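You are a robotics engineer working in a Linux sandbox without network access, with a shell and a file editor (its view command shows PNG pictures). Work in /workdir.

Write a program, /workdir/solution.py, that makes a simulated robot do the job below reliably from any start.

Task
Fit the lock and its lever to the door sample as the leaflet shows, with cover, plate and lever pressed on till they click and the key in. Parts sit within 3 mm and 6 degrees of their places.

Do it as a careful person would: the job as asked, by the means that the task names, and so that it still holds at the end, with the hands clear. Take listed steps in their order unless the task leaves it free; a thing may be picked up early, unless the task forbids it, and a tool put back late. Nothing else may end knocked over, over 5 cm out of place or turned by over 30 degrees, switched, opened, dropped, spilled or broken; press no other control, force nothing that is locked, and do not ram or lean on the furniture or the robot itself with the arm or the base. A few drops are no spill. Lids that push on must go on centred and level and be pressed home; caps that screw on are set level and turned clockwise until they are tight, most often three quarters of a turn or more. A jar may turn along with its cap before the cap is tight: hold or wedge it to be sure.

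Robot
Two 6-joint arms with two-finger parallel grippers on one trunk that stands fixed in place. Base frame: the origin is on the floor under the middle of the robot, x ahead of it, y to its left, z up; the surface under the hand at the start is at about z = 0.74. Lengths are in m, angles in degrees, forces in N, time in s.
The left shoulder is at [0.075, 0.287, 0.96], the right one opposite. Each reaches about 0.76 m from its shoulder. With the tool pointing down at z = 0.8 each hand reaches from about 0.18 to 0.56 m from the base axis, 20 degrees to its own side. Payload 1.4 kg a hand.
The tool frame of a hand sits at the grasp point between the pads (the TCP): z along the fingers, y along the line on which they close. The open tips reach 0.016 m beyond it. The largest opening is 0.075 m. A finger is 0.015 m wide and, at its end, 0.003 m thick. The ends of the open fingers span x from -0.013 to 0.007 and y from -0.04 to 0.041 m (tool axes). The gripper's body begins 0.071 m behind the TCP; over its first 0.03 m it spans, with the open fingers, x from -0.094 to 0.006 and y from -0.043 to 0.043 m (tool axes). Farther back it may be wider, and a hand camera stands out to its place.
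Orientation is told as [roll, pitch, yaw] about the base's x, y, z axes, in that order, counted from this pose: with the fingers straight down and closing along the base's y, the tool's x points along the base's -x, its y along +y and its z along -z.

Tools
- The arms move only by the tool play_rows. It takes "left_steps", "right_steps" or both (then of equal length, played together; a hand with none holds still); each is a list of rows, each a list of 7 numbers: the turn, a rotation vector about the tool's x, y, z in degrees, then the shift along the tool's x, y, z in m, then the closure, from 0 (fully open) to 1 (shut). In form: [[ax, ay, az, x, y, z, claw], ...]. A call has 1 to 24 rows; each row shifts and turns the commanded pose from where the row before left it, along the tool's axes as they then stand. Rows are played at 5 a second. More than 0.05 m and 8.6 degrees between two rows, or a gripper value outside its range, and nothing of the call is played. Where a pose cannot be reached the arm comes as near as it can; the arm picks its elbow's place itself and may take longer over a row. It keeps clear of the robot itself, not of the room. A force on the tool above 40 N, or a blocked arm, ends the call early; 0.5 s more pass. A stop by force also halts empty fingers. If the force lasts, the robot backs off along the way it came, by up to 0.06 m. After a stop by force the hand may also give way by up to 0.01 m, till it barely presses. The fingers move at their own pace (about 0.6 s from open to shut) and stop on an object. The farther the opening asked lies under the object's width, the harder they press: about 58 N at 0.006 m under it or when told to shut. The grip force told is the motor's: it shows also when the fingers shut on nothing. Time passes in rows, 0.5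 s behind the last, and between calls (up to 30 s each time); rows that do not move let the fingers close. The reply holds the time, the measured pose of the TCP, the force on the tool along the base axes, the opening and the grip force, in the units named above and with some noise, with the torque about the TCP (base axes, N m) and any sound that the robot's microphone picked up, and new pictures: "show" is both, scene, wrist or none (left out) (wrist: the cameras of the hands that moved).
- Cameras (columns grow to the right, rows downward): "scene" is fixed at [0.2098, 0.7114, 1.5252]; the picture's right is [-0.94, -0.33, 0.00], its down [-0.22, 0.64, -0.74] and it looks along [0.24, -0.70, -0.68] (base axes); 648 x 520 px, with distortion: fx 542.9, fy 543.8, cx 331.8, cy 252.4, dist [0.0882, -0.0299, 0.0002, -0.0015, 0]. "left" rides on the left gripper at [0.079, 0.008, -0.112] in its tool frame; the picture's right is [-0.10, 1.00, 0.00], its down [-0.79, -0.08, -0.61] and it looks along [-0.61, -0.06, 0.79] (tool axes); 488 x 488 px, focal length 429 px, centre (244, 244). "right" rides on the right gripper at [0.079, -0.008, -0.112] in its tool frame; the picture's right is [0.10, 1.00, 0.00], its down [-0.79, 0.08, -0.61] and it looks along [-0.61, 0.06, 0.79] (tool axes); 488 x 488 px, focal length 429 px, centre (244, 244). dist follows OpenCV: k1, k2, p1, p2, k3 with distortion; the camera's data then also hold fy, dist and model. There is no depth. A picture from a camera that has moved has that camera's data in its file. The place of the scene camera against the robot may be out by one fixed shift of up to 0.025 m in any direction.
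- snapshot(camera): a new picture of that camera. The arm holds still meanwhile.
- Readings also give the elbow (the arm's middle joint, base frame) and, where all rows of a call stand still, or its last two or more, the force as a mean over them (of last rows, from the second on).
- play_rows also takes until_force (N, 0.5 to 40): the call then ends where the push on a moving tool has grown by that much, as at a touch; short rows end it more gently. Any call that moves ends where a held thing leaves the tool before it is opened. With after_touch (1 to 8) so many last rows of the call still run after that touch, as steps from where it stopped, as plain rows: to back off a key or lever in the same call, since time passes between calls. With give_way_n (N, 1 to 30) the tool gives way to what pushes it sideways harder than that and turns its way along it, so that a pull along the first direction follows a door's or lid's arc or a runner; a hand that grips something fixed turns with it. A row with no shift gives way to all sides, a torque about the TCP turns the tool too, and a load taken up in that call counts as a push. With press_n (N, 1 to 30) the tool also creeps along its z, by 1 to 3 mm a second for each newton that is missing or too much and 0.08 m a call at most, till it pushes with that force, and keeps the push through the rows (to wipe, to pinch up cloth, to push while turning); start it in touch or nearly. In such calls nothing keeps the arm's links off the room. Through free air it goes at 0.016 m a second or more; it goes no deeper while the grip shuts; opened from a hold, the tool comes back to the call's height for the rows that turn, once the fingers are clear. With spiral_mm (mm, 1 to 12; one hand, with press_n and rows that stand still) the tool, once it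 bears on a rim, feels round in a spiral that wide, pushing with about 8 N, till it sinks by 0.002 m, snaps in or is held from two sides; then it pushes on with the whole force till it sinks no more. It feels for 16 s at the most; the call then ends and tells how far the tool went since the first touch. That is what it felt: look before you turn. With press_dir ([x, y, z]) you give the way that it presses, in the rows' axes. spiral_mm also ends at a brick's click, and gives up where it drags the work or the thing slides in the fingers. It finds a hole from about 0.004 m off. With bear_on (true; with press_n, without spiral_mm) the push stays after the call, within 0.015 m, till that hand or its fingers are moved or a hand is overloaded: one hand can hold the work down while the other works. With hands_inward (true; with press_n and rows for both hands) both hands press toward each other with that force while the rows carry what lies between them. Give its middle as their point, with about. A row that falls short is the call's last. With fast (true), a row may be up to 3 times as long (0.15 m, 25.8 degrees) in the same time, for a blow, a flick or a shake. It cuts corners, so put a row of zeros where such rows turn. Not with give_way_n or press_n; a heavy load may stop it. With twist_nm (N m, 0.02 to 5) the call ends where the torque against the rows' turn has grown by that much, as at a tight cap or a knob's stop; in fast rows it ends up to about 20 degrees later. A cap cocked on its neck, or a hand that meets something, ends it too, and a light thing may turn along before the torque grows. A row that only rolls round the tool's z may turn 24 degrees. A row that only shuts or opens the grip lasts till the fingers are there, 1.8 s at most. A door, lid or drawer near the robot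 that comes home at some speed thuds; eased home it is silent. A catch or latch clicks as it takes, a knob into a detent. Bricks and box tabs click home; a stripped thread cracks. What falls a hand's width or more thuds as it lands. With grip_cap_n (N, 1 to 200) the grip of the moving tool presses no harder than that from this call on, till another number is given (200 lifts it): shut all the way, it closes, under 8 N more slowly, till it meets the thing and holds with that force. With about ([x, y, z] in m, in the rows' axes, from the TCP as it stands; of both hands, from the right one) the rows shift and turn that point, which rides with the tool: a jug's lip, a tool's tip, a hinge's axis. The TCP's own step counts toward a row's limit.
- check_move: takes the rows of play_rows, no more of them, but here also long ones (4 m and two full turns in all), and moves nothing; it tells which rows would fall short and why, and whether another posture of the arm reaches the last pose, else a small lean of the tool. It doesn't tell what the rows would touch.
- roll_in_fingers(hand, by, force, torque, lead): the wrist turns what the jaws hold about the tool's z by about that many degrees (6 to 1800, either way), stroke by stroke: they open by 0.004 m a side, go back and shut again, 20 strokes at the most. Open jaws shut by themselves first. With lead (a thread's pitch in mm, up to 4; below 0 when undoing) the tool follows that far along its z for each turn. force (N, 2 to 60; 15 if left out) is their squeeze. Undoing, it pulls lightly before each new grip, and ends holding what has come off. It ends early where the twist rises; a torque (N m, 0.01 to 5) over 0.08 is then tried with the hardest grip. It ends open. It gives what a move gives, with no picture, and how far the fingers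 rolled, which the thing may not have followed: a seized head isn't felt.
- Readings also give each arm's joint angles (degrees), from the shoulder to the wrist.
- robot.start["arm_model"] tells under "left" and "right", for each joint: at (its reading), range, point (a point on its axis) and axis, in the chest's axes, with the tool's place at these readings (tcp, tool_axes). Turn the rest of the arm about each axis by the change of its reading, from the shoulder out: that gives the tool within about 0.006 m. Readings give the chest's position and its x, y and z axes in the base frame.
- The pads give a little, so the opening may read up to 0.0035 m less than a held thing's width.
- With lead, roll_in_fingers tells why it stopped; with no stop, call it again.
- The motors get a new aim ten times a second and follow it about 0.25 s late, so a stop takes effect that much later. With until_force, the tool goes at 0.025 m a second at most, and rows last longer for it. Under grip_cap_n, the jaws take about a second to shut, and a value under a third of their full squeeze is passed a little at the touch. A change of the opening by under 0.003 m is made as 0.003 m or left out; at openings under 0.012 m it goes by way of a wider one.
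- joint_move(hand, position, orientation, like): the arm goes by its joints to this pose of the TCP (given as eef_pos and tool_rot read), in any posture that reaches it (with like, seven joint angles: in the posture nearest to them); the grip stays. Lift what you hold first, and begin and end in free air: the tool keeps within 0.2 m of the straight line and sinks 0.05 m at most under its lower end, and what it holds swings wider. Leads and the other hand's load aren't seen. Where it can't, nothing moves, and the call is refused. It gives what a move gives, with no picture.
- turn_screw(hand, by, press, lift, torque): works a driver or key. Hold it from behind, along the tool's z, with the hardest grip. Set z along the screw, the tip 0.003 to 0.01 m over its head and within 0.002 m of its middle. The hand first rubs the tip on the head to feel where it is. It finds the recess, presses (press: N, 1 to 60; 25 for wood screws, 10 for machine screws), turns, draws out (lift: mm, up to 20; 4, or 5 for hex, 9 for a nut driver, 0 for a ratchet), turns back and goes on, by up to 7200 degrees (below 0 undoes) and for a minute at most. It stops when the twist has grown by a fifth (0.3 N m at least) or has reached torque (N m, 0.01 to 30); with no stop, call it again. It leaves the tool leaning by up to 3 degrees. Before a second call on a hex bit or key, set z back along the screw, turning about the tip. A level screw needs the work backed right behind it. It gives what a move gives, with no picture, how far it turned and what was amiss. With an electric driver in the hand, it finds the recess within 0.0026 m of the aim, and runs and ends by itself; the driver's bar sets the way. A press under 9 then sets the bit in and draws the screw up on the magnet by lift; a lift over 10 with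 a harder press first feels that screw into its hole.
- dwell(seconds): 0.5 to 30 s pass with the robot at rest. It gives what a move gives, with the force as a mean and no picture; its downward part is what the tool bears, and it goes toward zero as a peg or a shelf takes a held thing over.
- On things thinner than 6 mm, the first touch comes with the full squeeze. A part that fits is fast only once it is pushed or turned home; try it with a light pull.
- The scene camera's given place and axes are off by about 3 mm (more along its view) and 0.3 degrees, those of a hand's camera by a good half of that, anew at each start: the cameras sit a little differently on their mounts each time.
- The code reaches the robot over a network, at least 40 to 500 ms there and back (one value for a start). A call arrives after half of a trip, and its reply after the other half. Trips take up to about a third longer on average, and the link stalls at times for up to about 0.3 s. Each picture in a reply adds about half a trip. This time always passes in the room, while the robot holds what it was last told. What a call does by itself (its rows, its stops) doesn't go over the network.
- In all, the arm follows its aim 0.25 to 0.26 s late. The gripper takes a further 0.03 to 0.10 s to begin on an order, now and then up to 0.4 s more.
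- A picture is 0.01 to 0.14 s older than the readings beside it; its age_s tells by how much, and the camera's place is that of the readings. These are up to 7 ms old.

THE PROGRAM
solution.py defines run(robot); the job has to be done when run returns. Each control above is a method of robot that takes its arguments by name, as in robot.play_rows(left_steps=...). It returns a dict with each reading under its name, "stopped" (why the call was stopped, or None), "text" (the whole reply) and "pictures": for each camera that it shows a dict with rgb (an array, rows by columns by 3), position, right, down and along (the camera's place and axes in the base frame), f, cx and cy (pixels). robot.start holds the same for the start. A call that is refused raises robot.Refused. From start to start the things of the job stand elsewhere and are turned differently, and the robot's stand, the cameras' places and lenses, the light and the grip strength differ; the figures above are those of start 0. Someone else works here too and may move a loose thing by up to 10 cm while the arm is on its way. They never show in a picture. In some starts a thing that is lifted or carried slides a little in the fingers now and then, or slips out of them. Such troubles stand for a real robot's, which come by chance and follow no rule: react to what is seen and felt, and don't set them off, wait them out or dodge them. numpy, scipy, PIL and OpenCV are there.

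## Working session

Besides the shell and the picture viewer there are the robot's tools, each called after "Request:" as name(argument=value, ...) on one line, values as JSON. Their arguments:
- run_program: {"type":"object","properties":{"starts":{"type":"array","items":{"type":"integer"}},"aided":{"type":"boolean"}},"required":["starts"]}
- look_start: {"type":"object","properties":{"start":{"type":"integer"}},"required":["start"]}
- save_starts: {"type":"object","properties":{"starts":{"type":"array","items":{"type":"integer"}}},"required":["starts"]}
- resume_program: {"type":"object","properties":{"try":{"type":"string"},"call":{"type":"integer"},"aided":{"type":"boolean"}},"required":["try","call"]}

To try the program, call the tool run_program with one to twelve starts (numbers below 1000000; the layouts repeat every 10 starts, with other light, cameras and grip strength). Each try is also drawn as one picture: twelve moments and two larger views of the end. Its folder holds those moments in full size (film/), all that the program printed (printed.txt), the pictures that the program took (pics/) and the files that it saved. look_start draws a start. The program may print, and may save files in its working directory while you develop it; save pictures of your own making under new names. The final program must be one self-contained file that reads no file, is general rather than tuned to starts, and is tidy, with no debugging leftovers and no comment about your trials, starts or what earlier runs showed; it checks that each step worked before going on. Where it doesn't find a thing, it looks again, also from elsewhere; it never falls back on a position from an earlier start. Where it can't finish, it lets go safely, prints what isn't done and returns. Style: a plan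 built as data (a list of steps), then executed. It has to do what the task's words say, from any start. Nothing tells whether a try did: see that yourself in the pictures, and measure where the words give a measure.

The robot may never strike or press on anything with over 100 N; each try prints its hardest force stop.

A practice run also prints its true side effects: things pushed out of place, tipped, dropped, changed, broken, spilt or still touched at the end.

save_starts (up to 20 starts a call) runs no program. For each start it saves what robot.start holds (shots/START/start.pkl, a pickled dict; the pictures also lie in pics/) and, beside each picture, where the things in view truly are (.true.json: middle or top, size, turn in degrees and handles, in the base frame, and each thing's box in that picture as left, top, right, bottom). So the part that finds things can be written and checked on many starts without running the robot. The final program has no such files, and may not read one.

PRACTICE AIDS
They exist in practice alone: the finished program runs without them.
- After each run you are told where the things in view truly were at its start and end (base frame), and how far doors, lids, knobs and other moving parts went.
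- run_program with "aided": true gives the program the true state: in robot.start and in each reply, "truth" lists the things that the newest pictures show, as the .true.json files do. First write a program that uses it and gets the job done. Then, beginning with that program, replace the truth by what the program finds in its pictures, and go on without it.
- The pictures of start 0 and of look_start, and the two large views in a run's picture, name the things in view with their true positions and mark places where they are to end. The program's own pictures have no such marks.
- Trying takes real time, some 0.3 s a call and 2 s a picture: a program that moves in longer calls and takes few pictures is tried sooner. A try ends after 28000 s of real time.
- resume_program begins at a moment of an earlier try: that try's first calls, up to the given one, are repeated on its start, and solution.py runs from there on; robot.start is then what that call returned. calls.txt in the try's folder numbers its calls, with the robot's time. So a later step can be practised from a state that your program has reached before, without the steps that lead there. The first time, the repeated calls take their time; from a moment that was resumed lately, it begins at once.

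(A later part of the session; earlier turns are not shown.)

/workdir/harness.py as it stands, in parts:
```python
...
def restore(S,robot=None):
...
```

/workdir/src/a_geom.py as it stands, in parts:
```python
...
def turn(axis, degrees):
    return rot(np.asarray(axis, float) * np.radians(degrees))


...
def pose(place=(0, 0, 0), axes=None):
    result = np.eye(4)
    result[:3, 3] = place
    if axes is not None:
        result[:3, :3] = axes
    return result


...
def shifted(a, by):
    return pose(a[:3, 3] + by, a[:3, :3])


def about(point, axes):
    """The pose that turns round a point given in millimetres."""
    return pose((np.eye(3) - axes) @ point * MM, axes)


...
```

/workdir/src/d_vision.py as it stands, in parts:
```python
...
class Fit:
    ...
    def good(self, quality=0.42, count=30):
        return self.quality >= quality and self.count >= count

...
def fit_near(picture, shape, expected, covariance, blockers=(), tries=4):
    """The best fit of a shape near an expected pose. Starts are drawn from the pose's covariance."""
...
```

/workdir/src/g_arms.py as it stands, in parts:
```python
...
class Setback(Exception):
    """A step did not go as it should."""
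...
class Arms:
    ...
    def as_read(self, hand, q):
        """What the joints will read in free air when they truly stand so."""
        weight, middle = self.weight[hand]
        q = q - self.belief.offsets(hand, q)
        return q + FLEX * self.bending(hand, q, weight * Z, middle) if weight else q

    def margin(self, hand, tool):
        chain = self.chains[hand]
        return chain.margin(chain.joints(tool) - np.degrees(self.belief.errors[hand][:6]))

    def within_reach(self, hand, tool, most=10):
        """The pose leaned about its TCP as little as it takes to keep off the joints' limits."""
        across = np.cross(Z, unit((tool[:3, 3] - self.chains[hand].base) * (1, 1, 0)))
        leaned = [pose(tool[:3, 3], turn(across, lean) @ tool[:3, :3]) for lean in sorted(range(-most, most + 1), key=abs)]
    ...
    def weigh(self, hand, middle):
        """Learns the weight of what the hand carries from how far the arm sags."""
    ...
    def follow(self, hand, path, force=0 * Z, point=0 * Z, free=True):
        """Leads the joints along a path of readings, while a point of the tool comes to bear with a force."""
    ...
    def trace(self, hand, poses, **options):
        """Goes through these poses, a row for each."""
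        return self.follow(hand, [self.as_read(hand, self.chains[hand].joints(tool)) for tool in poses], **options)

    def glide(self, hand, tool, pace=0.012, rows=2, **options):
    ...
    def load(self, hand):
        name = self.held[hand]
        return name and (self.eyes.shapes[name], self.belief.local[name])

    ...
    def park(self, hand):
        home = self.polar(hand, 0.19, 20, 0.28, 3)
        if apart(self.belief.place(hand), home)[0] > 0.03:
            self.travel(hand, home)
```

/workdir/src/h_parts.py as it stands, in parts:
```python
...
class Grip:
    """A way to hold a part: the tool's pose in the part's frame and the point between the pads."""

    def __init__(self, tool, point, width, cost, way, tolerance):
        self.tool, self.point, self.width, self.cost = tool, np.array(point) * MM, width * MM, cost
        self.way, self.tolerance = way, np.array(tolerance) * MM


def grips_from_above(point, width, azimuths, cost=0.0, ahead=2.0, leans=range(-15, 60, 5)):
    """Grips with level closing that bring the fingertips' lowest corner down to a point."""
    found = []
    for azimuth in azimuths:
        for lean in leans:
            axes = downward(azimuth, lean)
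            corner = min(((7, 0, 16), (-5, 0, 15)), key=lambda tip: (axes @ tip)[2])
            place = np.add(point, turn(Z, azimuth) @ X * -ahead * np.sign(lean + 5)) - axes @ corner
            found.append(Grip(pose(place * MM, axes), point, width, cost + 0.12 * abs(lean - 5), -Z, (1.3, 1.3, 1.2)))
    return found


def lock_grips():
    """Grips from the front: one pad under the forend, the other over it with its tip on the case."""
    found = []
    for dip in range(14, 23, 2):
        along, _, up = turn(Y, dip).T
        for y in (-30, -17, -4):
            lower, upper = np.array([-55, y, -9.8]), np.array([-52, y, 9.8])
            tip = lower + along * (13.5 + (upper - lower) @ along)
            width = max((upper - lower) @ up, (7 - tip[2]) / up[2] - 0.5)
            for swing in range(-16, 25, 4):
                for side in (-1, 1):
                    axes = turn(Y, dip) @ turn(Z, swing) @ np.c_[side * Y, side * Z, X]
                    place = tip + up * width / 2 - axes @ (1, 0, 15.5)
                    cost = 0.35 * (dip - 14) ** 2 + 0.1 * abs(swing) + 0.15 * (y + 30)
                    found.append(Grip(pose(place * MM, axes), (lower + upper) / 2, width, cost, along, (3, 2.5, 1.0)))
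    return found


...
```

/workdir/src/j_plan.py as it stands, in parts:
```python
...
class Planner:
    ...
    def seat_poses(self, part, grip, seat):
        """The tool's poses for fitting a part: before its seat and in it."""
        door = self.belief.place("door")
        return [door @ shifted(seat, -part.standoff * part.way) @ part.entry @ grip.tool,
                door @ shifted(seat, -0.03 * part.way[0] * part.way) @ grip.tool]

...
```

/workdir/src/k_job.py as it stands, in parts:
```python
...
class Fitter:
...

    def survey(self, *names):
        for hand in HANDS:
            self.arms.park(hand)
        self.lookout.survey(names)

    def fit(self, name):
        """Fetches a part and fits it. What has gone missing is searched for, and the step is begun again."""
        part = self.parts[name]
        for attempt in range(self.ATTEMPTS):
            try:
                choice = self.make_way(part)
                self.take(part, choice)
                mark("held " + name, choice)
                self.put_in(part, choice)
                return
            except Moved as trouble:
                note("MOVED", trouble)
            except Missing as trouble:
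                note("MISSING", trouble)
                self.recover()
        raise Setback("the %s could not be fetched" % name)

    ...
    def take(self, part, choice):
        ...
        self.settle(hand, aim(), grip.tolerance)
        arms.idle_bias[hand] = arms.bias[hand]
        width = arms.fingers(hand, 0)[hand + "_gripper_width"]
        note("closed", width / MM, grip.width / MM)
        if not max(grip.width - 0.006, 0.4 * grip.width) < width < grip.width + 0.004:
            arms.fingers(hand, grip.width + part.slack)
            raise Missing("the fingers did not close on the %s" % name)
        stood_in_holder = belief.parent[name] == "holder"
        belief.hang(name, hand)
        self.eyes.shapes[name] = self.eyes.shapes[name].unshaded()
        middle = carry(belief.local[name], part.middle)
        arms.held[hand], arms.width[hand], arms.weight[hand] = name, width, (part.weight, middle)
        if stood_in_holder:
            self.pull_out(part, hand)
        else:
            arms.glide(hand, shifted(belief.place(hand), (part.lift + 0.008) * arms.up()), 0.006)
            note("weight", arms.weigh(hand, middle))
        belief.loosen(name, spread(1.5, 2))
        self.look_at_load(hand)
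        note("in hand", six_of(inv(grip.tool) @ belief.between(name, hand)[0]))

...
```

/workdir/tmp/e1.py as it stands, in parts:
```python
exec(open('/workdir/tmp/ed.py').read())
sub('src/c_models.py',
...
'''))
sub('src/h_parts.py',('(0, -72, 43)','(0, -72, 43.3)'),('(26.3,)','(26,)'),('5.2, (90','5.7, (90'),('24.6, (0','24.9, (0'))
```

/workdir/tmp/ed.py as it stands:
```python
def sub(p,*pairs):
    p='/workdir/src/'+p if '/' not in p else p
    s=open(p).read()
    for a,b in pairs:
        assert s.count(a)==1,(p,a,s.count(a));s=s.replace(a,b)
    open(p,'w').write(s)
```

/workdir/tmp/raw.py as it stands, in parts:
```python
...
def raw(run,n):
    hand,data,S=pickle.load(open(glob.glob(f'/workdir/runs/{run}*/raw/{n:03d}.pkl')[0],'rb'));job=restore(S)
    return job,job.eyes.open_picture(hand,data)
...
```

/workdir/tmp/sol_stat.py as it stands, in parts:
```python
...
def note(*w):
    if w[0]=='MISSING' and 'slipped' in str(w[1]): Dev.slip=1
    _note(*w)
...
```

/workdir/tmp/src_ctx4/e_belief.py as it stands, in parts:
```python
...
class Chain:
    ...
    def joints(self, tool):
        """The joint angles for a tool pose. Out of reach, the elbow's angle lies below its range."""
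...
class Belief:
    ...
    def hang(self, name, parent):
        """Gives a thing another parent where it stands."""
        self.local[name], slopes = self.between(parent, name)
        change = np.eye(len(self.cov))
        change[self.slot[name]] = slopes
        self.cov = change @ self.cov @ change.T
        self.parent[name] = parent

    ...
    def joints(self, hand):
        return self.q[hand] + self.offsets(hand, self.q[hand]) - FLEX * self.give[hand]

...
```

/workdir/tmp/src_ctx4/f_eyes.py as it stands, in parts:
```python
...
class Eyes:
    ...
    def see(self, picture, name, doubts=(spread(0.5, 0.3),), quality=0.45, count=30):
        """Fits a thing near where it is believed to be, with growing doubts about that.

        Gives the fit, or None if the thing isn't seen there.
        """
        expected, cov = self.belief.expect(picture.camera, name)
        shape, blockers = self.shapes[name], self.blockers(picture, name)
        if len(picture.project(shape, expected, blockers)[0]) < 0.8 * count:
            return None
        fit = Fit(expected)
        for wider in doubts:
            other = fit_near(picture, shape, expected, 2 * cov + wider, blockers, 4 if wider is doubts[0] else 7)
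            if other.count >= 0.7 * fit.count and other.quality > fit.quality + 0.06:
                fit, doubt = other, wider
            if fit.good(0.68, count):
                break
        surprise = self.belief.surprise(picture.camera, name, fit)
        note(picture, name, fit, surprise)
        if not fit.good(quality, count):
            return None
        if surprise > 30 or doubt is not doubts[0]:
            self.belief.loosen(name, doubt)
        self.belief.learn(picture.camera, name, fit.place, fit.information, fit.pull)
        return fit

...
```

```bash
cd /workdir && cat harness.py dev.py tmp/sol_stat.py tmp/sol_dev.py tmp/sum.sh tmp/t.py tmp/sol_views.py
```

```text
# development harness: logging, annotated pictures, checkpoints
import os
np.set_printoptions(precision=2,suppress=True,linewidth=250)
class Dev: job=None;calls=0;last=None;n=0;items=[];t=0
def flush_pic():
    if Dev.last is not None:
        os.makedirs('dbg',exist_ok=True);cv2.imwrite('dbg/%03d.jpg'%Dev.last.n,draw(Dev.last,Dev.items,2,None,0.75),[1,88]);Dev.last=None
def log(*a):
    with open('log.txt','a') as f: print('%5.1f'%Dev.t,*a,file=f)
def note(*w):
    if isinstance(w[0],Picture):
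        p,name,fit,s=w;E=Dev.job.eyes
        if Dev.last is not p: flush_pic();Dev.last=p;Dev.items=[]
        if fit.count:
            Dev.items.append((E.shapes.get(name) or E.kinds[name].shape,fit.place,E.blockers(p,name)))
            d=six_of(inv(E.belief.between(p.camera,name)[0])@fit.place)*np.r_[[1e3]*3,[57.3]*3] if s>=0 else ''
            log('  pic',p.n,p.hand[0],name,fit,'s%.0f'%s,np.round(d,1) if s>=0 else 'NEW')
    else: log(*[np.round(x*np.r_[[1e3]*3,[57.3]*3],1) if isinstance(x,np.ndarray) and x.shape==(6,) else np.round(x,1) if isinstance(x,np.ndarray) else x for x in w])
class Spy:
    def __init__(s,robot): s.r=robot;s.start=robot.start;s.Refused=robot.Refused
    def __getattr__(s,k):
        def call(**kw):
            r=getattr(s.r,k)(**kw);Dev.calls+=1;Dev.t=r.get('time_s',Dev.t)
            extra=[l for l in r['text'].split('\n') if not l.startswith(('stops so far','time_s','left_','right_','chest','left joints','right joints'))]
            opts={a:b for a,b in kw.items() if not a.endswith('_steps') and a not in('camera','press_dir')}
            if k!='snapshot' and (extra or opts or r['stopped']):
                h='left' if 'left_steps' in kw or kw.get('hand')=='left' else 'right'
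                log('CALL',Dev.calls,k,opts,'F',r.get(h+'_force'),' | '.join(extra)[:400])
            if k=='snapshot':
                Dev.n+=1;os.makedirs('raw',exist_ok=True)
            return r
        return call
_open=Eyes.open_picture
def _op(self,hand,data):
    p=_open(self,hand,data);p.n=Dev.n
    if Dev.last is not None: flush_pic()
    Dev.last=p;Dev.items=[]
    pickle.dump((hand,data,state(Dev.job)),open('raw/%03d.pkl'%p.n,'wb'))
    return p
Eyes.open_picture=_op
def state(job):
    b=dict(job.belief.__dict__);b.pop('chains')
    plain=lambda o:{k:v for k,v in o.__dict__.items() if k not in('eyes','arms','lookout','belief','parts','robot','chains','kinds','shapes','reply','planner')}
    return dict(b=b,shapes={k:(v.__dict__) for k,v in job.eyes.shapes.items()} if False else list(job.eyes.shapes),e=plain(job.eyes),a=plain(job.arms),l=plain(job.lookout),j=plain(job),start=Dev.start,calls=Dev.calls,n=Dev.n)
def restore(S,robot=None):
    class R: start=S['start']
    job=Fitter(R);job.belief.__dict__.update(S['b']);job.eyes.__dict__.update(S['e']);job.arms.__dict__.update(S['a']);job.lookout.__dict__.update(S['l']);job.__dict__.update(S['j'])
    if 'platform' not in S['shapes']: job.belief.put('platform','room',np.eye(4),spread(0,0));job.arms.aim={h:job.belief.q[h].copy() for h in HANDS}
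    for k in [k for k in S['shapes'] if k!='platform2']: job.eyes.shapes[k]=job.eyes.kinds[k].shape if k in job.eyes.kinds else globals()[k+'_shape']()
    for k in job.eyes.shapes:
        if k in job.parts and job.belief.parent[k] not in('table','holder'): job.eyes.shapes[k]=job.eyes.shapes[k].unshaded()
    Dev.start=S['start'];Dev.job=job
    if robot: job.arms.robot=robot;job.arms.absorb(robot.start);Dev.calls=S['calls'];Dev.n=S['n']
    return job
def mark(tag,choice=None): checkpoint(Dev.job,tag,choice)
def checkpoint(job,tag,choice=None):
    job.arms.absorb(job.arms.robot.dwell(seconds=0.5));S=state(job);S['tag']=tag;S['choice']=choice and (choice.hand,[i for i,g in enumerate(job.parts[tag[5:]].grips) if g is choice.grip][0],choice.goal)
    pickle.dump(S,open('ck_%d.pkl'%Dev.calls,'wb'));log('CHECKPOINT',Dev.calls,tag)
def begin(robot):
    spy=Spy(robot)
    if robot.start['time_s']>0:
        me=os.getcwd().split('_start')[-1];f=[l for l in open('/workdir/resume.txt').read().split() if '_start'+me+'/' in l][-1];S=pickle.load(open('/workdir/runs/'+f,'rb'));job=restore(S,spy);c=S.get('choice');Dev.choice=c and Choice(0,c[0],job.parts[S['tag'][5:]].grips[c[1]],c[2]);return job,S['tag']
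    Dev.start={k:v for k,v in robot.start.items() if k!='pictures'};Dev.start['pictures']={h:{k:v for k,v in robot.start['pictures'][h].items() if k!='rgb'} for h in HANDS}
    Dev.job=Fitter(spy);return Dev.job,None
import glob,pickle,sys,json,time
for _f in sorted(glob.glob('/workdir/src/*.py')): exec(compile(open(_f).read(),_f,'exec'))
sys.path.insert(0,'/workdir');import mont
np.set_printoptions(precision=2,suppress=True,linewidth=200)
def draw(pic,items,k=2,crop=None,gamma=1.0):
    im=cv2.resize((((pic.rgb[:,:,::-1]/255.)**gamma)*255).astype('u1'),None,fx=k,fy=k,interpolation=cv2.INTER_CUBIC);U=[]
    for it in items:
        P,u,n,sh=pic.project(it[0],it[1],it[2] if len(it)>2 else ())
        if not len(u): continue
        o,s=pic.crossings(u,n,sh,3);g=(s*np.exp(-.5*(o/.7)**2)).max(1);U.append(u)
        for a,gg in zip(u,g): cv2.circle(im,tuple(((a+.5)*k*8-4).astype(int)),8,(0,255,0) if gg>.4 else (0,0,255),-1,cv2.LINE_AA,3)
    if crop:
        c=((U[0].min(0)+U[0].max(0))/2*k).astype(int) if U else np.array([244*k,200*k]);x0=np.clip(c[0]-crop[0]//2,0,488*k-crop[0]);y0=np.clip(c[1]-crop[1]//2,0,488*k-crop[1])
        return im[y0:y0+crop[1],x0:x0+crop[0]]
    return im
def truth(s):
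    d={}
    for ss in (s%10,s%10+10):
      for c in ['scene','left','right']:
        for t in json.load(open(f'/workdir/shots/{ss}/pics/000_{c}.true.json'))['things']: d[t['name']]=t
    return d

exec(open('/workdir/dev.py').read());exec(open('/workdir/harness.py').read())
exec(open('/workdir/tmp/sol_views.py').read().split('\n',1)[1].split('def run')[0])
class Stop(Exception): pass
_rec=Fitter.recover
def recover(job):
    hand,name=job.busy;A=job.arms;B=job.belief
    if not getattr(Dev,'slip',0): return _rec(job)
    P=B.between('table',name)[0];log('SLIP',name,'at',(P[:3,3]*1000).round(),'lowest',(carry(P,job.eyes.shapes[name].cloud)[:,2].min()*1000).round(),'from',(Dev.origin*1000).round(),'opening',job.eyes.opening[hand])
    checkpoint(job,'slip '+name);A.claw[hand]=0;A.rise(hand,.03);job.eyes.shapes.pop(name)
    for d,tool in views_of(job,hand,np.r_[P[:2,3],.76],6,(.25,.33)):
        try: A.travel(hand,tool)
        except Setback as e: log(e);continue
        job.lookout.look(hand);log('view',Dev.n,d*10)
    raise Stop()
Fitter.recover=recover
_take=Fitter.take
def take(job,part,choice):
    Dev.origin=job.belief.between('table',part.name)[0][:3,3];_take(job,part,choice)
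Fitter.take=take
_note=note
def note(*w):
    if w[0]=='MISSING' and 'slipped' in str(w[1]): Dev.slip=1
    _note(*w)
def run(robot):
  job,tag=begin(robot);A=job.arms;B=job.belief
  try:
   job.survey("holder","lock","cylinder","plate","cover");checkpoint(job,'survey')
   for name in job.parts:
    job.fit(name);checkpoint(job,name)
   for h in HANDS: A.park(h)
   log('DONE')
  except (Setback,Stop) as e: log('SETBACK',e)
  finally: flush_pic()
exec(open('/workdir/dev.py').read());exec(open('/workdir/harness.py').read())
def run(robot):
  job,tag=begin(robot);A=job.arms;B=job.belief
  names=list(job.parts)
  try:
   if tag is None:
    job.survey("holder","lock","cylinder","plate","cover");checkpoint(job,'survey');tag='survey'
   if tag.startswith('held'):
    tag=tag[5:];job.put_in(job.parts[tag],Dev.choice);checkpoint(job,tag)
   for name in names[(names.index(tag)+1 if tag in names else 0):]:
    job.fit(name);checkpoint(job,name)
   for h in HANDS: A.park(h)
   log('DONE')
  except Setback as e: log('SETBACK',e)
  finally: flush_pic()
#!/bin/bash
for d in /workdir/runs/$1_start*; do echo "== $(basename $d) $(grep -E 'CHECKPOINT' $d/log.txt | grep -v held | awk '{printf "%s:%d ", substr($4,1,3), $1}')"; grep -E "MISSING|MOVED|SETBACK|AGAIN|SLIP|left the|blocked|thud|DONE|FOUND|PLAN|excess [1-9]" $d/log.txt | sed 's/  */ /g; s/; the commanded.*//; s/play_rows {} //' | cut -c1-${3:-170} | head -${2:-12}; done
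exec(open('/workdir/tmp/raw.py').read())
import os
for d in sorted(glob.glob('runs/03[78]_start*')):
  for f in sorted(glob.glob(d+'/raw/*.pkl')):
    hand,data,S=pickle.load(open(f,'rb'));name=S['a']['held'][hand]
    if not name: continue
    job=restore(S);p=job.eyes.open_picture(hand,data);job.lookout.landmarks(p);E=job.eyes
    ex,cov=job.belief.expect(p.camera,name);bl=E.blockers(p,name)
    F=[]
    for k,w in enumerate((spread(.5,.3),job.in_fingers(hand,2.5,3),job.in_fingers(hand,6,10))):
      F.append(fit_near(p,E.shapes[name],ex,2*cov+w,bl,7 if k else 4))
      if F[0].quality>.7: break
    if len(F)>1 and max(x.merit for x in F)>F[0].merit+3 or F[0].quality<.55: print(d[-2:],f[-7:-4],name,*['%s m%.0f %.1fmm %.0fd|'%(x,x.merit,apart(ex,x.place)[0]*1e3,apart(ex,x.place)[1]) for x in F])
exec(open('/workdir/dev.py').read());exec(open('/workdir/harness.py').read())
def views_of(job,hand,target,count,dist=(0.16,0.24),seed=0):
    A=job.arms;B=job.belief;r=np.random.default_rng(seed);mount=B.local[hand+' camera'];found=[]
    for _ in range(6000):
        d=unit(r.normal(size=3));d[2]=abs(d[2])
        if d[2]<.15: continue
        eye=target+d*r.uniform(*dist);z=-d;x=unit(np.cross(z,r.normal(size=3)));C=pose(eye,np.c_[x,np.cross(z,x),z]@turn(X,-14))
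        tool=C@inv(mount)
        if A.margin(hand,tool)>5: found.append((d,tool))
    chosen=[];ok={}
    while len(chosen)<count and found:
        k=int(np.argmin([max([d@c for c,_ in chosen]+[-1+d[2]]) for d,_ in found]));d,tool=found.pop(k)
        if A.admits(hand,tool,0.02): chosen.append((d,tool))
    return sorted(chosen,key=lambda c:np.arctan2(c[0][1],-c[0][0]))
def run(robot):
  job,tag=begin(robot);A=job.arms;B=job.belief;hand='right';A.claw[hand]=0;A.park('left')
  try:
    for name,pt,n,dist in (('lever',(45,0,35),14,(.18,.26)),('key',(0,0,-10),10,(.16,.2))):
      for d,tool in views_of(job,hand,carry(B.place(name),np.array(pt)*MM),n,dist):
        try: A.travel(hand,tool)
        except Setback as e: log(e);continue
        job.lookout.look(hand);log(name,Dev.n,d*10)
  finally: flush_pic()
```

```bash
cd /workdir && cat tmp/raw.py && cat > tmp/t.py <<'E'
exec(open('/workdir/tmp/raw.py').read())
ims=[]
for run,ns in (('037_start43',None),('038_start46',None)):
    fs=sorted(glob.glob('runs/%s/raw/*.pkl'%run));print(run,len(fs))
fs=sorted(glob.glob('runs/038_start46/raw/*.pkl'))[-6:-2]+[sorted(glob.glob('runs/%s/raw/*.pkl'%r))[k] for r,k in (('038_start45',0),('038_start45',2),('038_start47',2),('037_start43',-25),('037_start43',-24),('038_start49',0),('038_start49',2),('037_start42',2))]
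ims=[pickle.load(open(f,'rb'))[1]['rgb'][:,:,::-1] for f in fs]
cv2.imwrite('tmp/m.png',np.vstack([np.hstack(ims[i:i+4]) for i in (0,4,8)]))
hand,data,S=pickle.load(open(fs[0],'rb'));job=restore(S);c=job.belief.chains['left'];print(c.limits,c.base,c.lengths,c.tip,c.bend)
E
python tmp/t.py
```

```text
exec(open('/workdir/dev.py').read());exec(open('/workdir/harness.py').read())
Eyes.open_picture=_open
def note(*w): pass
def raw(run,n):
    hand,data,S=pickle.load(open(glob.glob(f'/workdir/runs/{run}*/raw/{n:03d}.pkl')[0],'rb'));job=restore(S)
    return job,job.eyes.open_picture(hand,data)
def zoom(pic,c,w,h,k,gamma=.8):
    im=((pic.rgb[:,:,::-1]/255.)**gamma*255).astype('u1');x0=int(np.clip(c[0]-w//2,0,488-w));y0=int(np.clip(c[1]-h//2,0,488-h))
    return cv2.resize(im[y0:y0+h,x0:x0+w],None,fx=k,fy=k,interpolation=cv2.INTER_CUBIC)
037_start43 61
038_start46 25
[[-148.  173.]
 [ -88.  118.]
 [   2.  175.]
 [ -88.   88.]
 [   2.  178.]
 [-118.  118.]] [0.06 0.3  0.96] [0.26 0.25 0.07] [0.04 0.   0.17] -13.751197093125413
```

View /workdir/tmp/m.png

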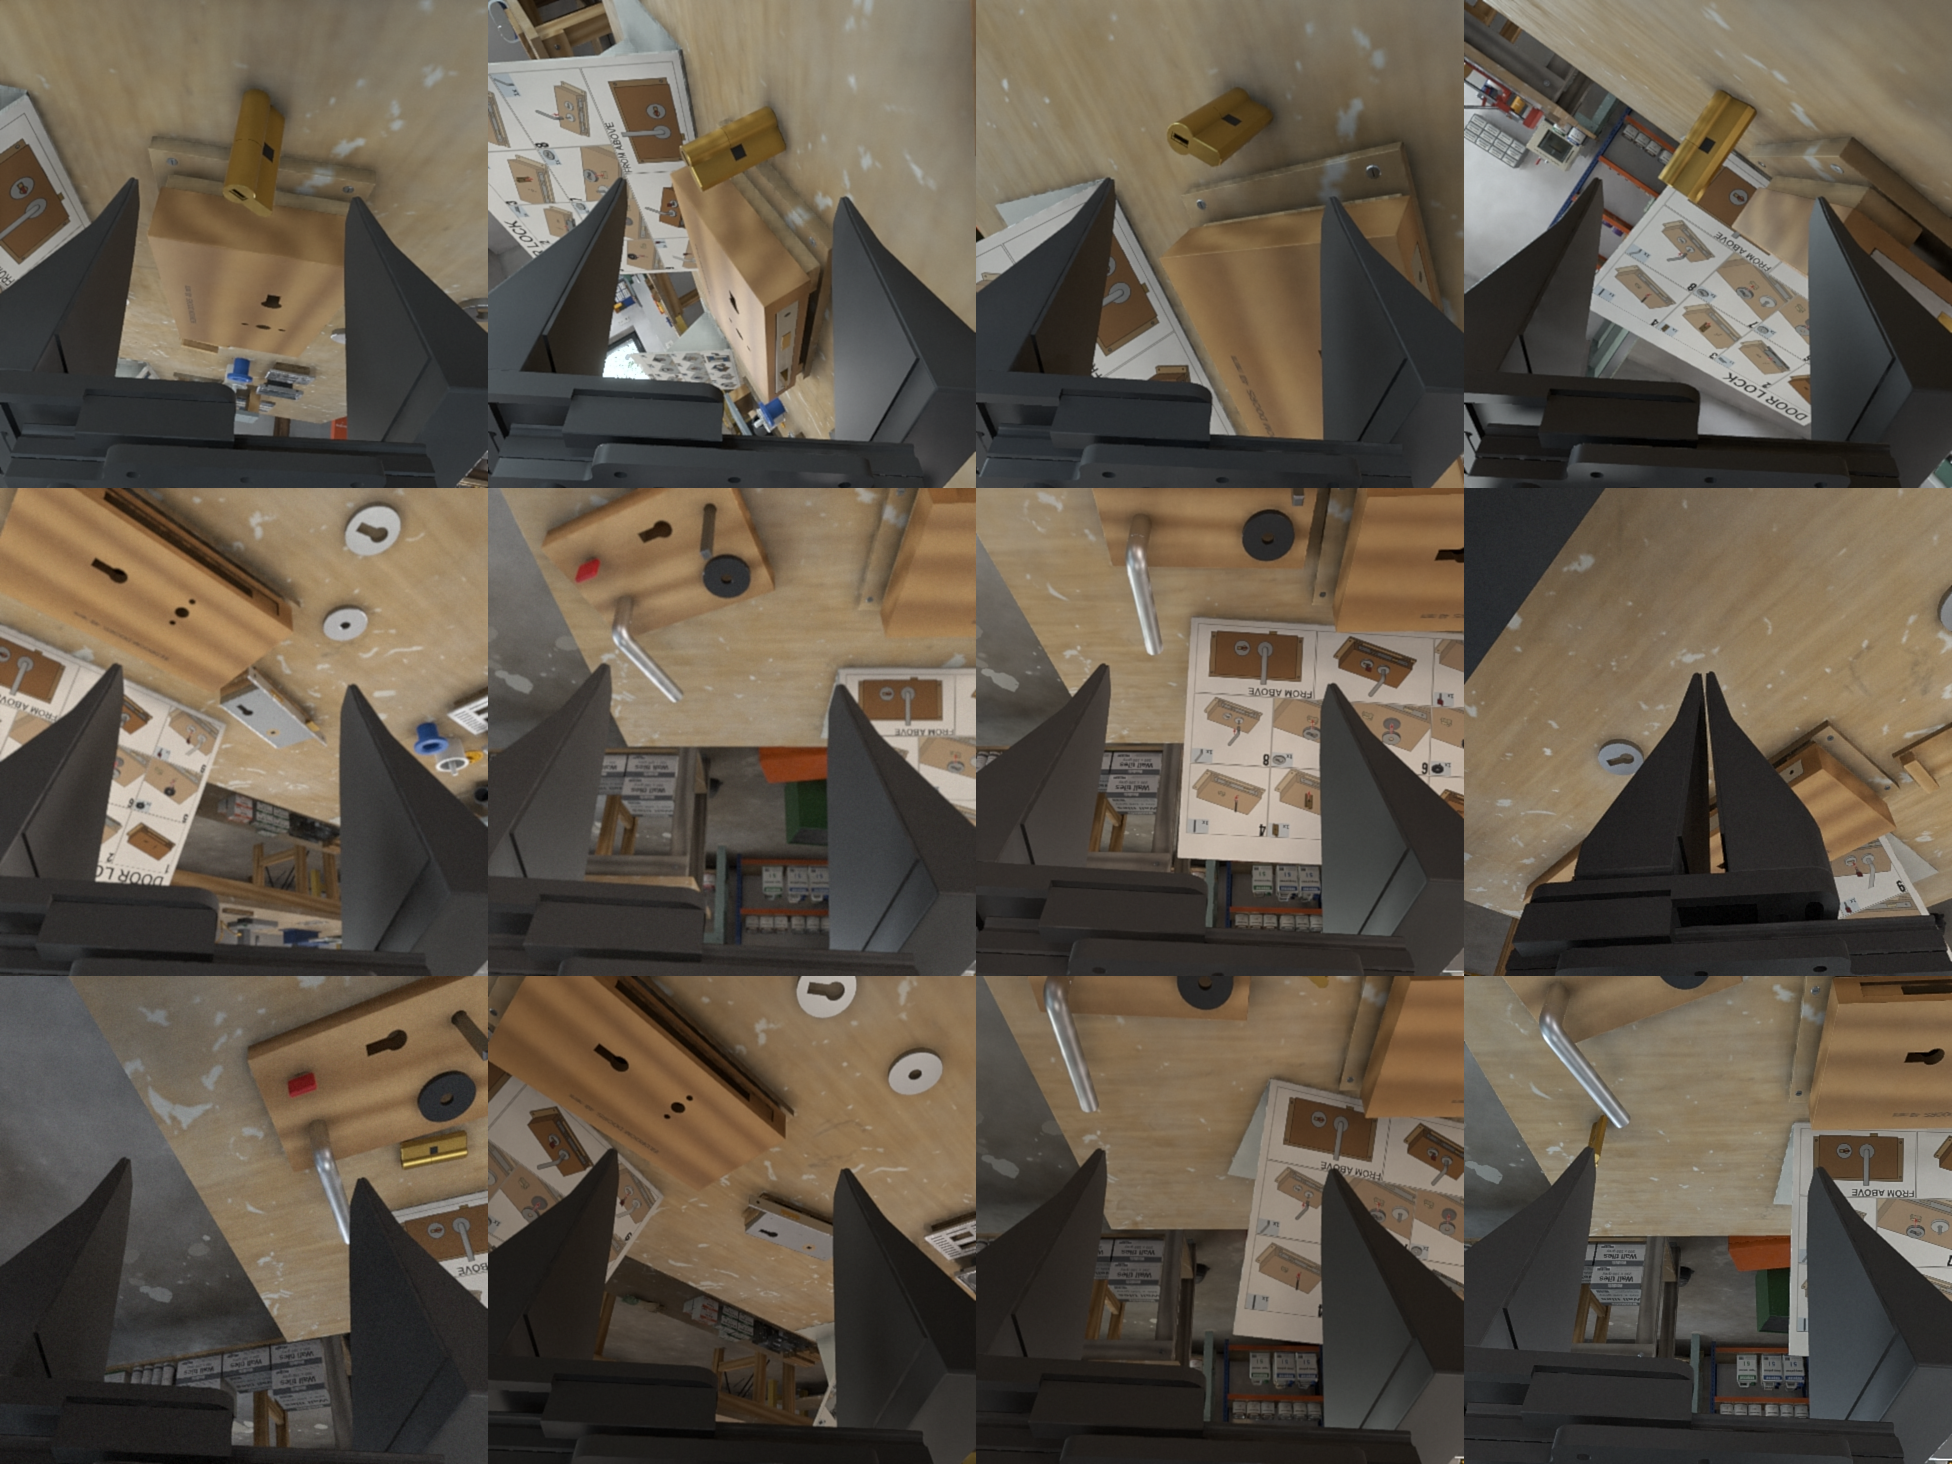

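```bash
cd /workdir && cat tmp/ed.py && cat > tmp/e.py <<'E'
exec(open('/workdir/tmp/ed.py').read())
sub('src/f_eyes.py',('''        fit = Fit(expected)
        for wider in doubts:
            other = fit_near(picture, shape, expected, 2 * cov + wider, blockers, 4 if wider is doubts[0] else 7)
            if other.count >= 0.7 * fit.count and other.quality > fit.quality + 0.06:
                fit, doubt = other, wider
            if fit.good(0.68, count):
                break
''','''        fit, doubt = fit_near(picture, shape, expected, 2 * cov + doubts[0], blockers), doubts[0]
        for wider in doubts[1:]:
            if not fit.good(0.68, count):
                other = fit_near(picture, shape, expected, 2 * cov + wider, blockers, 7)
                if other.merit - 0.3 * max(fit.count - other.count, 0) > fit.merit + 5 + 0.055 * fit.count:
                    fit, doubt = other, wider
'''))
sub('src/g_arms.py',('''        return self.follow(hand, [self.as_read(hand, self.chains[hand].joints(tool)) for tool in poses], **options)
''','''        chain = self.chains[hand]
        path = [self.as_read(hand, chain.joints(tool)) for tool in poses]
        if min(map(chain.margin, path)) < min(chain.margin(self.belief.q[hand]), 0) - 1.5:
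            raise Setback("the %s hand cannot reach where it is needed" % hand)
        return self.follow(hand, path, **options)
'''))
sub('src/h_parts.py',('''    """A way to hold a part: the tool's pose in the part's frame and the point between the pads."""

    def __init__(self, tool, point, width, cost, way, tolerance):
        self.tool, self.point, self.width, self.cost = tool, np.array(point) * MM, width * MM, cost
        self.way, self.tolerance = way, np.array(tolerance) * MM
''','''    """A way to hold a part: the tool's pose in the part's frame, before the fingers shut and after."""

    def __init__(self, tool, width, cost, way, tolerance=(1.3, 1.3, 1.2), shut=None):
        self.tool, self.shut = tool, tool if shut is None else shut
        self.width, self.cost, self.way, self.tolerance = width * MM, cost, way, np.array(tolerance) * MM
'''),('found.append(Grip(pose(place * MM, axes), point, width, cost + 0.12 * abs(lean - 5), -Z, (1.3, 1.3, 1.2)))','found.append(Grip(pose(place * MM, axes), width, cost + 0.12 * abs(lean - 5), -Z))'),
('''                    place = tip + up * width / 2 - axes @ (1, 0, 15.5)
''','''                    tool = pose((tip + up * width / 2 - axes @ (1, 0, 15.5)) * MM, axes)
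'''),
('found.append(Grip(pose(place * MM, axes), (lower + upper) / 2, width, cost, along, (3, 2.5, 1.0)))','found.append(Grip(tool, width, cost, along, (3, 2.5, 1.0), about((lower + upper) / 2, turn(Y, 13.5 - dip)) @ tool))'))
sub('src/j_plan.py',('''part.entry @ grip.tool,
                door @ shifted(seat, -0.03 * part.way[0] * part.way) @ grip.tool]''','''part.entry @ grip.shut,
                door @ shifted(seat, -0.03 * part.way[0] * part.way) @ grip.shut]'''))
sub('src/k_job.py',('''        belief.hang(name, hand)
''','''        belief.hang(name, hand)
        belief.local[name] = belief.local[name] @ grip.tool @ inv(grip.shut)
'''))
E
python tmp/e.py; grep -n "grip.point" src/*.py; grep -h "TAKE lock" runs/03[78]*/log.txt | cut -c1-100;  grep -h -A12 "TAKE lock" runs/038_start48/log.txt | cut -c1-150 | head -5; for d in runs/03[78]*; do grep -h "in hand" $d/log.txt | head -1; done
```

```text
def sub(p,*pairs):
    p='/workdir/src/'+p if '/' not in p else p
    s=open(p).read()
    for a,b in pairs:
        assert s.count(a)==1,(p,a,s.count(a));s=s.replace(a,b)
    open(p,'w').write(s)
 66.9 TAKE lock left 29.120021320200213 [ 9.4  0.  -3.4] 0.02087793619704199
 59.4 TAKE lock left 17.38221265075764 [ 9.6  0.  -2.8] 0.02012586559517347
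169.0 TAKE lock left 32.67971296633374 [ 9.2  2.1 -3.3] 0.02087793619704199
 85.4 TAKE lock left 22.13566760851216 [ 9.5  0.7 -3.1] 0.020510080373786942
 71.8 TAKE lock left 24.221724794685063 [ 9.4  1.4 -3.1] 0.020510080373786942
 75.5 TAKE lock left 19.302157807708614 [ 9.5  0.  -3.1] 0.020510080373786942
 89.0 TAKE lock left 22.73299914317475 [ 9.5  0.  -3.1] 0.020510080373786942
 59.6 TAKE lock left 28.110619718326696 [ 9.5  0.7 -3.1] 0.020510080373786942
106.9 TAKE lock left 15.606482558684451 [ 9.6 -0.7 -2.7] 0.02012586559517347
 72.8 TAKE lock left 19.554895733539478 [ 9.5  0.7 -3.1] 0.020510080373786942
106.9 TAKE lock left 15.606482558684451 [ 9.6 -0.7 -2.7] 0.02012586559517347
118.9   pic 16 l door 0.73/43 s5 [0.1 0.3 0.8 0.3 0.4 0.1]
118.9   pic 16 l lock 0.74/291/0.86 s1 [-0.2  0.7  0.1 -0.1 -0.1  0.1]
121.4   pic 17 l lock 0.69/297/0.83 s2 [-0.8  0.8  0.7  0.1 -0.1  0.3]
124.8   settle [ 0.7  0.9 -6.1] [-0.1  0.  -0.2]
 85.2 in hand [ 0.1 -1.1 -1.1 -5.6  0.1  0.1]
 76.7 in hand [  6.9  -1.8  -7.6 -13.   -2.   -0. ]
186.2 in hand [-1.  -1.  -0.3 -6.8  0.9 -1.7]
107.5 in hand [ 0.8 -0.5 -0.8 -4.3 -0.3 -0.4]
 90.6 in hand [ 2.  -0.7 -0.9 -4.5 -0.3 -1.1]
 95.5 in hand [ 0.5 -0.8 -0.6 -4.4 -1.2  0. ]
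110.5 in hand [-0.5 -0.6 -1.6 -3.3 -0.5  0.3]
 79.8 in hand [-0.4 -0.8 -0.5 -4.7  0.4 -0.2]
 92.3 in hand [-0.5 -0.2  0.8 -0.4 -0.3  0.3]
 91.2 in hand [ 1.1 -0.6 -0.6 -4.9 -0.3 -0.6]
```

```bash
cd /workdir && cat > src/z_main.py <<'E'


# ---------------------------------------------------------------- the plan

PLAN = [
    ("survey", "holder", "lock", "cylinder", "plate", "cover"),
    ("fit", "lock"),
    ("fit", "cylinder"),
    ("fit", "spindle"),
    ("fit", "rose"),
    ("fit", "cover"),
    ("fit", "plate"),
    ("fit", "lever"),
    ("fit", "key"),
    ("withdraw",),
]


def run(robot):
    fitter = Fitter(robot)
    for number, (action, *things) in enumerate(PLAN):
        try:
            getattr(fitter, action)(*things)
        except (Setback, robot.Refused) as trouble:
            print("Stopped: %s." % trouble)
            print("Not done: %s." % "; ".join(" ".join(step) for step in PLAN[number:]))
            fitter.give_up(robot.Refused)
            return
    print("The lock and its lever are fitted and the key is in.")
E
cat > head.txt <<'E'
"""Fits a mortise lock, its cylinder, spindle, rose, cover, keyhole plate, lever and key to a door sample.

The things are found by drawing their shapes onto the hand cameras' pictures. A Kalman filter keeps
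their poses together with the arms' errors. The steps of the job are listed in PLAN at the end.
"""

E
cat > build.py <<'E'
import glob,re,ast
s=open('/workdir/head.txt').read()+''.join(open(f).read() for f in sorted(glob.glob('/workdir/src/*.py')))
s=re.sub(r'\n\ndef (note|mark)\(\*what\):\n    pass\n','',s)
s=re.sub(r'(?m)^ *(note|mark)\(.*\n','',s)
s=re.sub(r' as trouble:\n(?!.*trouble)',':\n',s)
ast.parse(s);open('/workdir/solution.py','w').write(s)
print(len(s.splitlines()),'lines; longest',max(map(len,s.splitlines())))
E
cat > tmp/e.py <<'E'
exec(open('/workdir/tmp/ed.py').read())
sub('src/k_job.py',('''            note("weight", arms.weigh(hand, middle))
''','''            arms.weigh(hand, middle)
'''),('''    def survey(self, *names):
        for hand in HANDS:
            self.arms.park(hand)
        self.lookout.survey(names)
''','''    def survey(self, *names):
        self.withdraw()
        self.lookout.survey(names)

    def withdraw(self):
        for hand in HANDS:
            self.arms.park(hand)

    def give_up(self, refused):
        for hand in HANDS:
            try:
                self.arms.park(hand)
            except (Setback, refused):
                print("The %s hand could not be drawn back." % hand)
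'''))
E
python tmp/e.py; cp tmp/sol_stat.py solution.py
```

```text
(no output)
```

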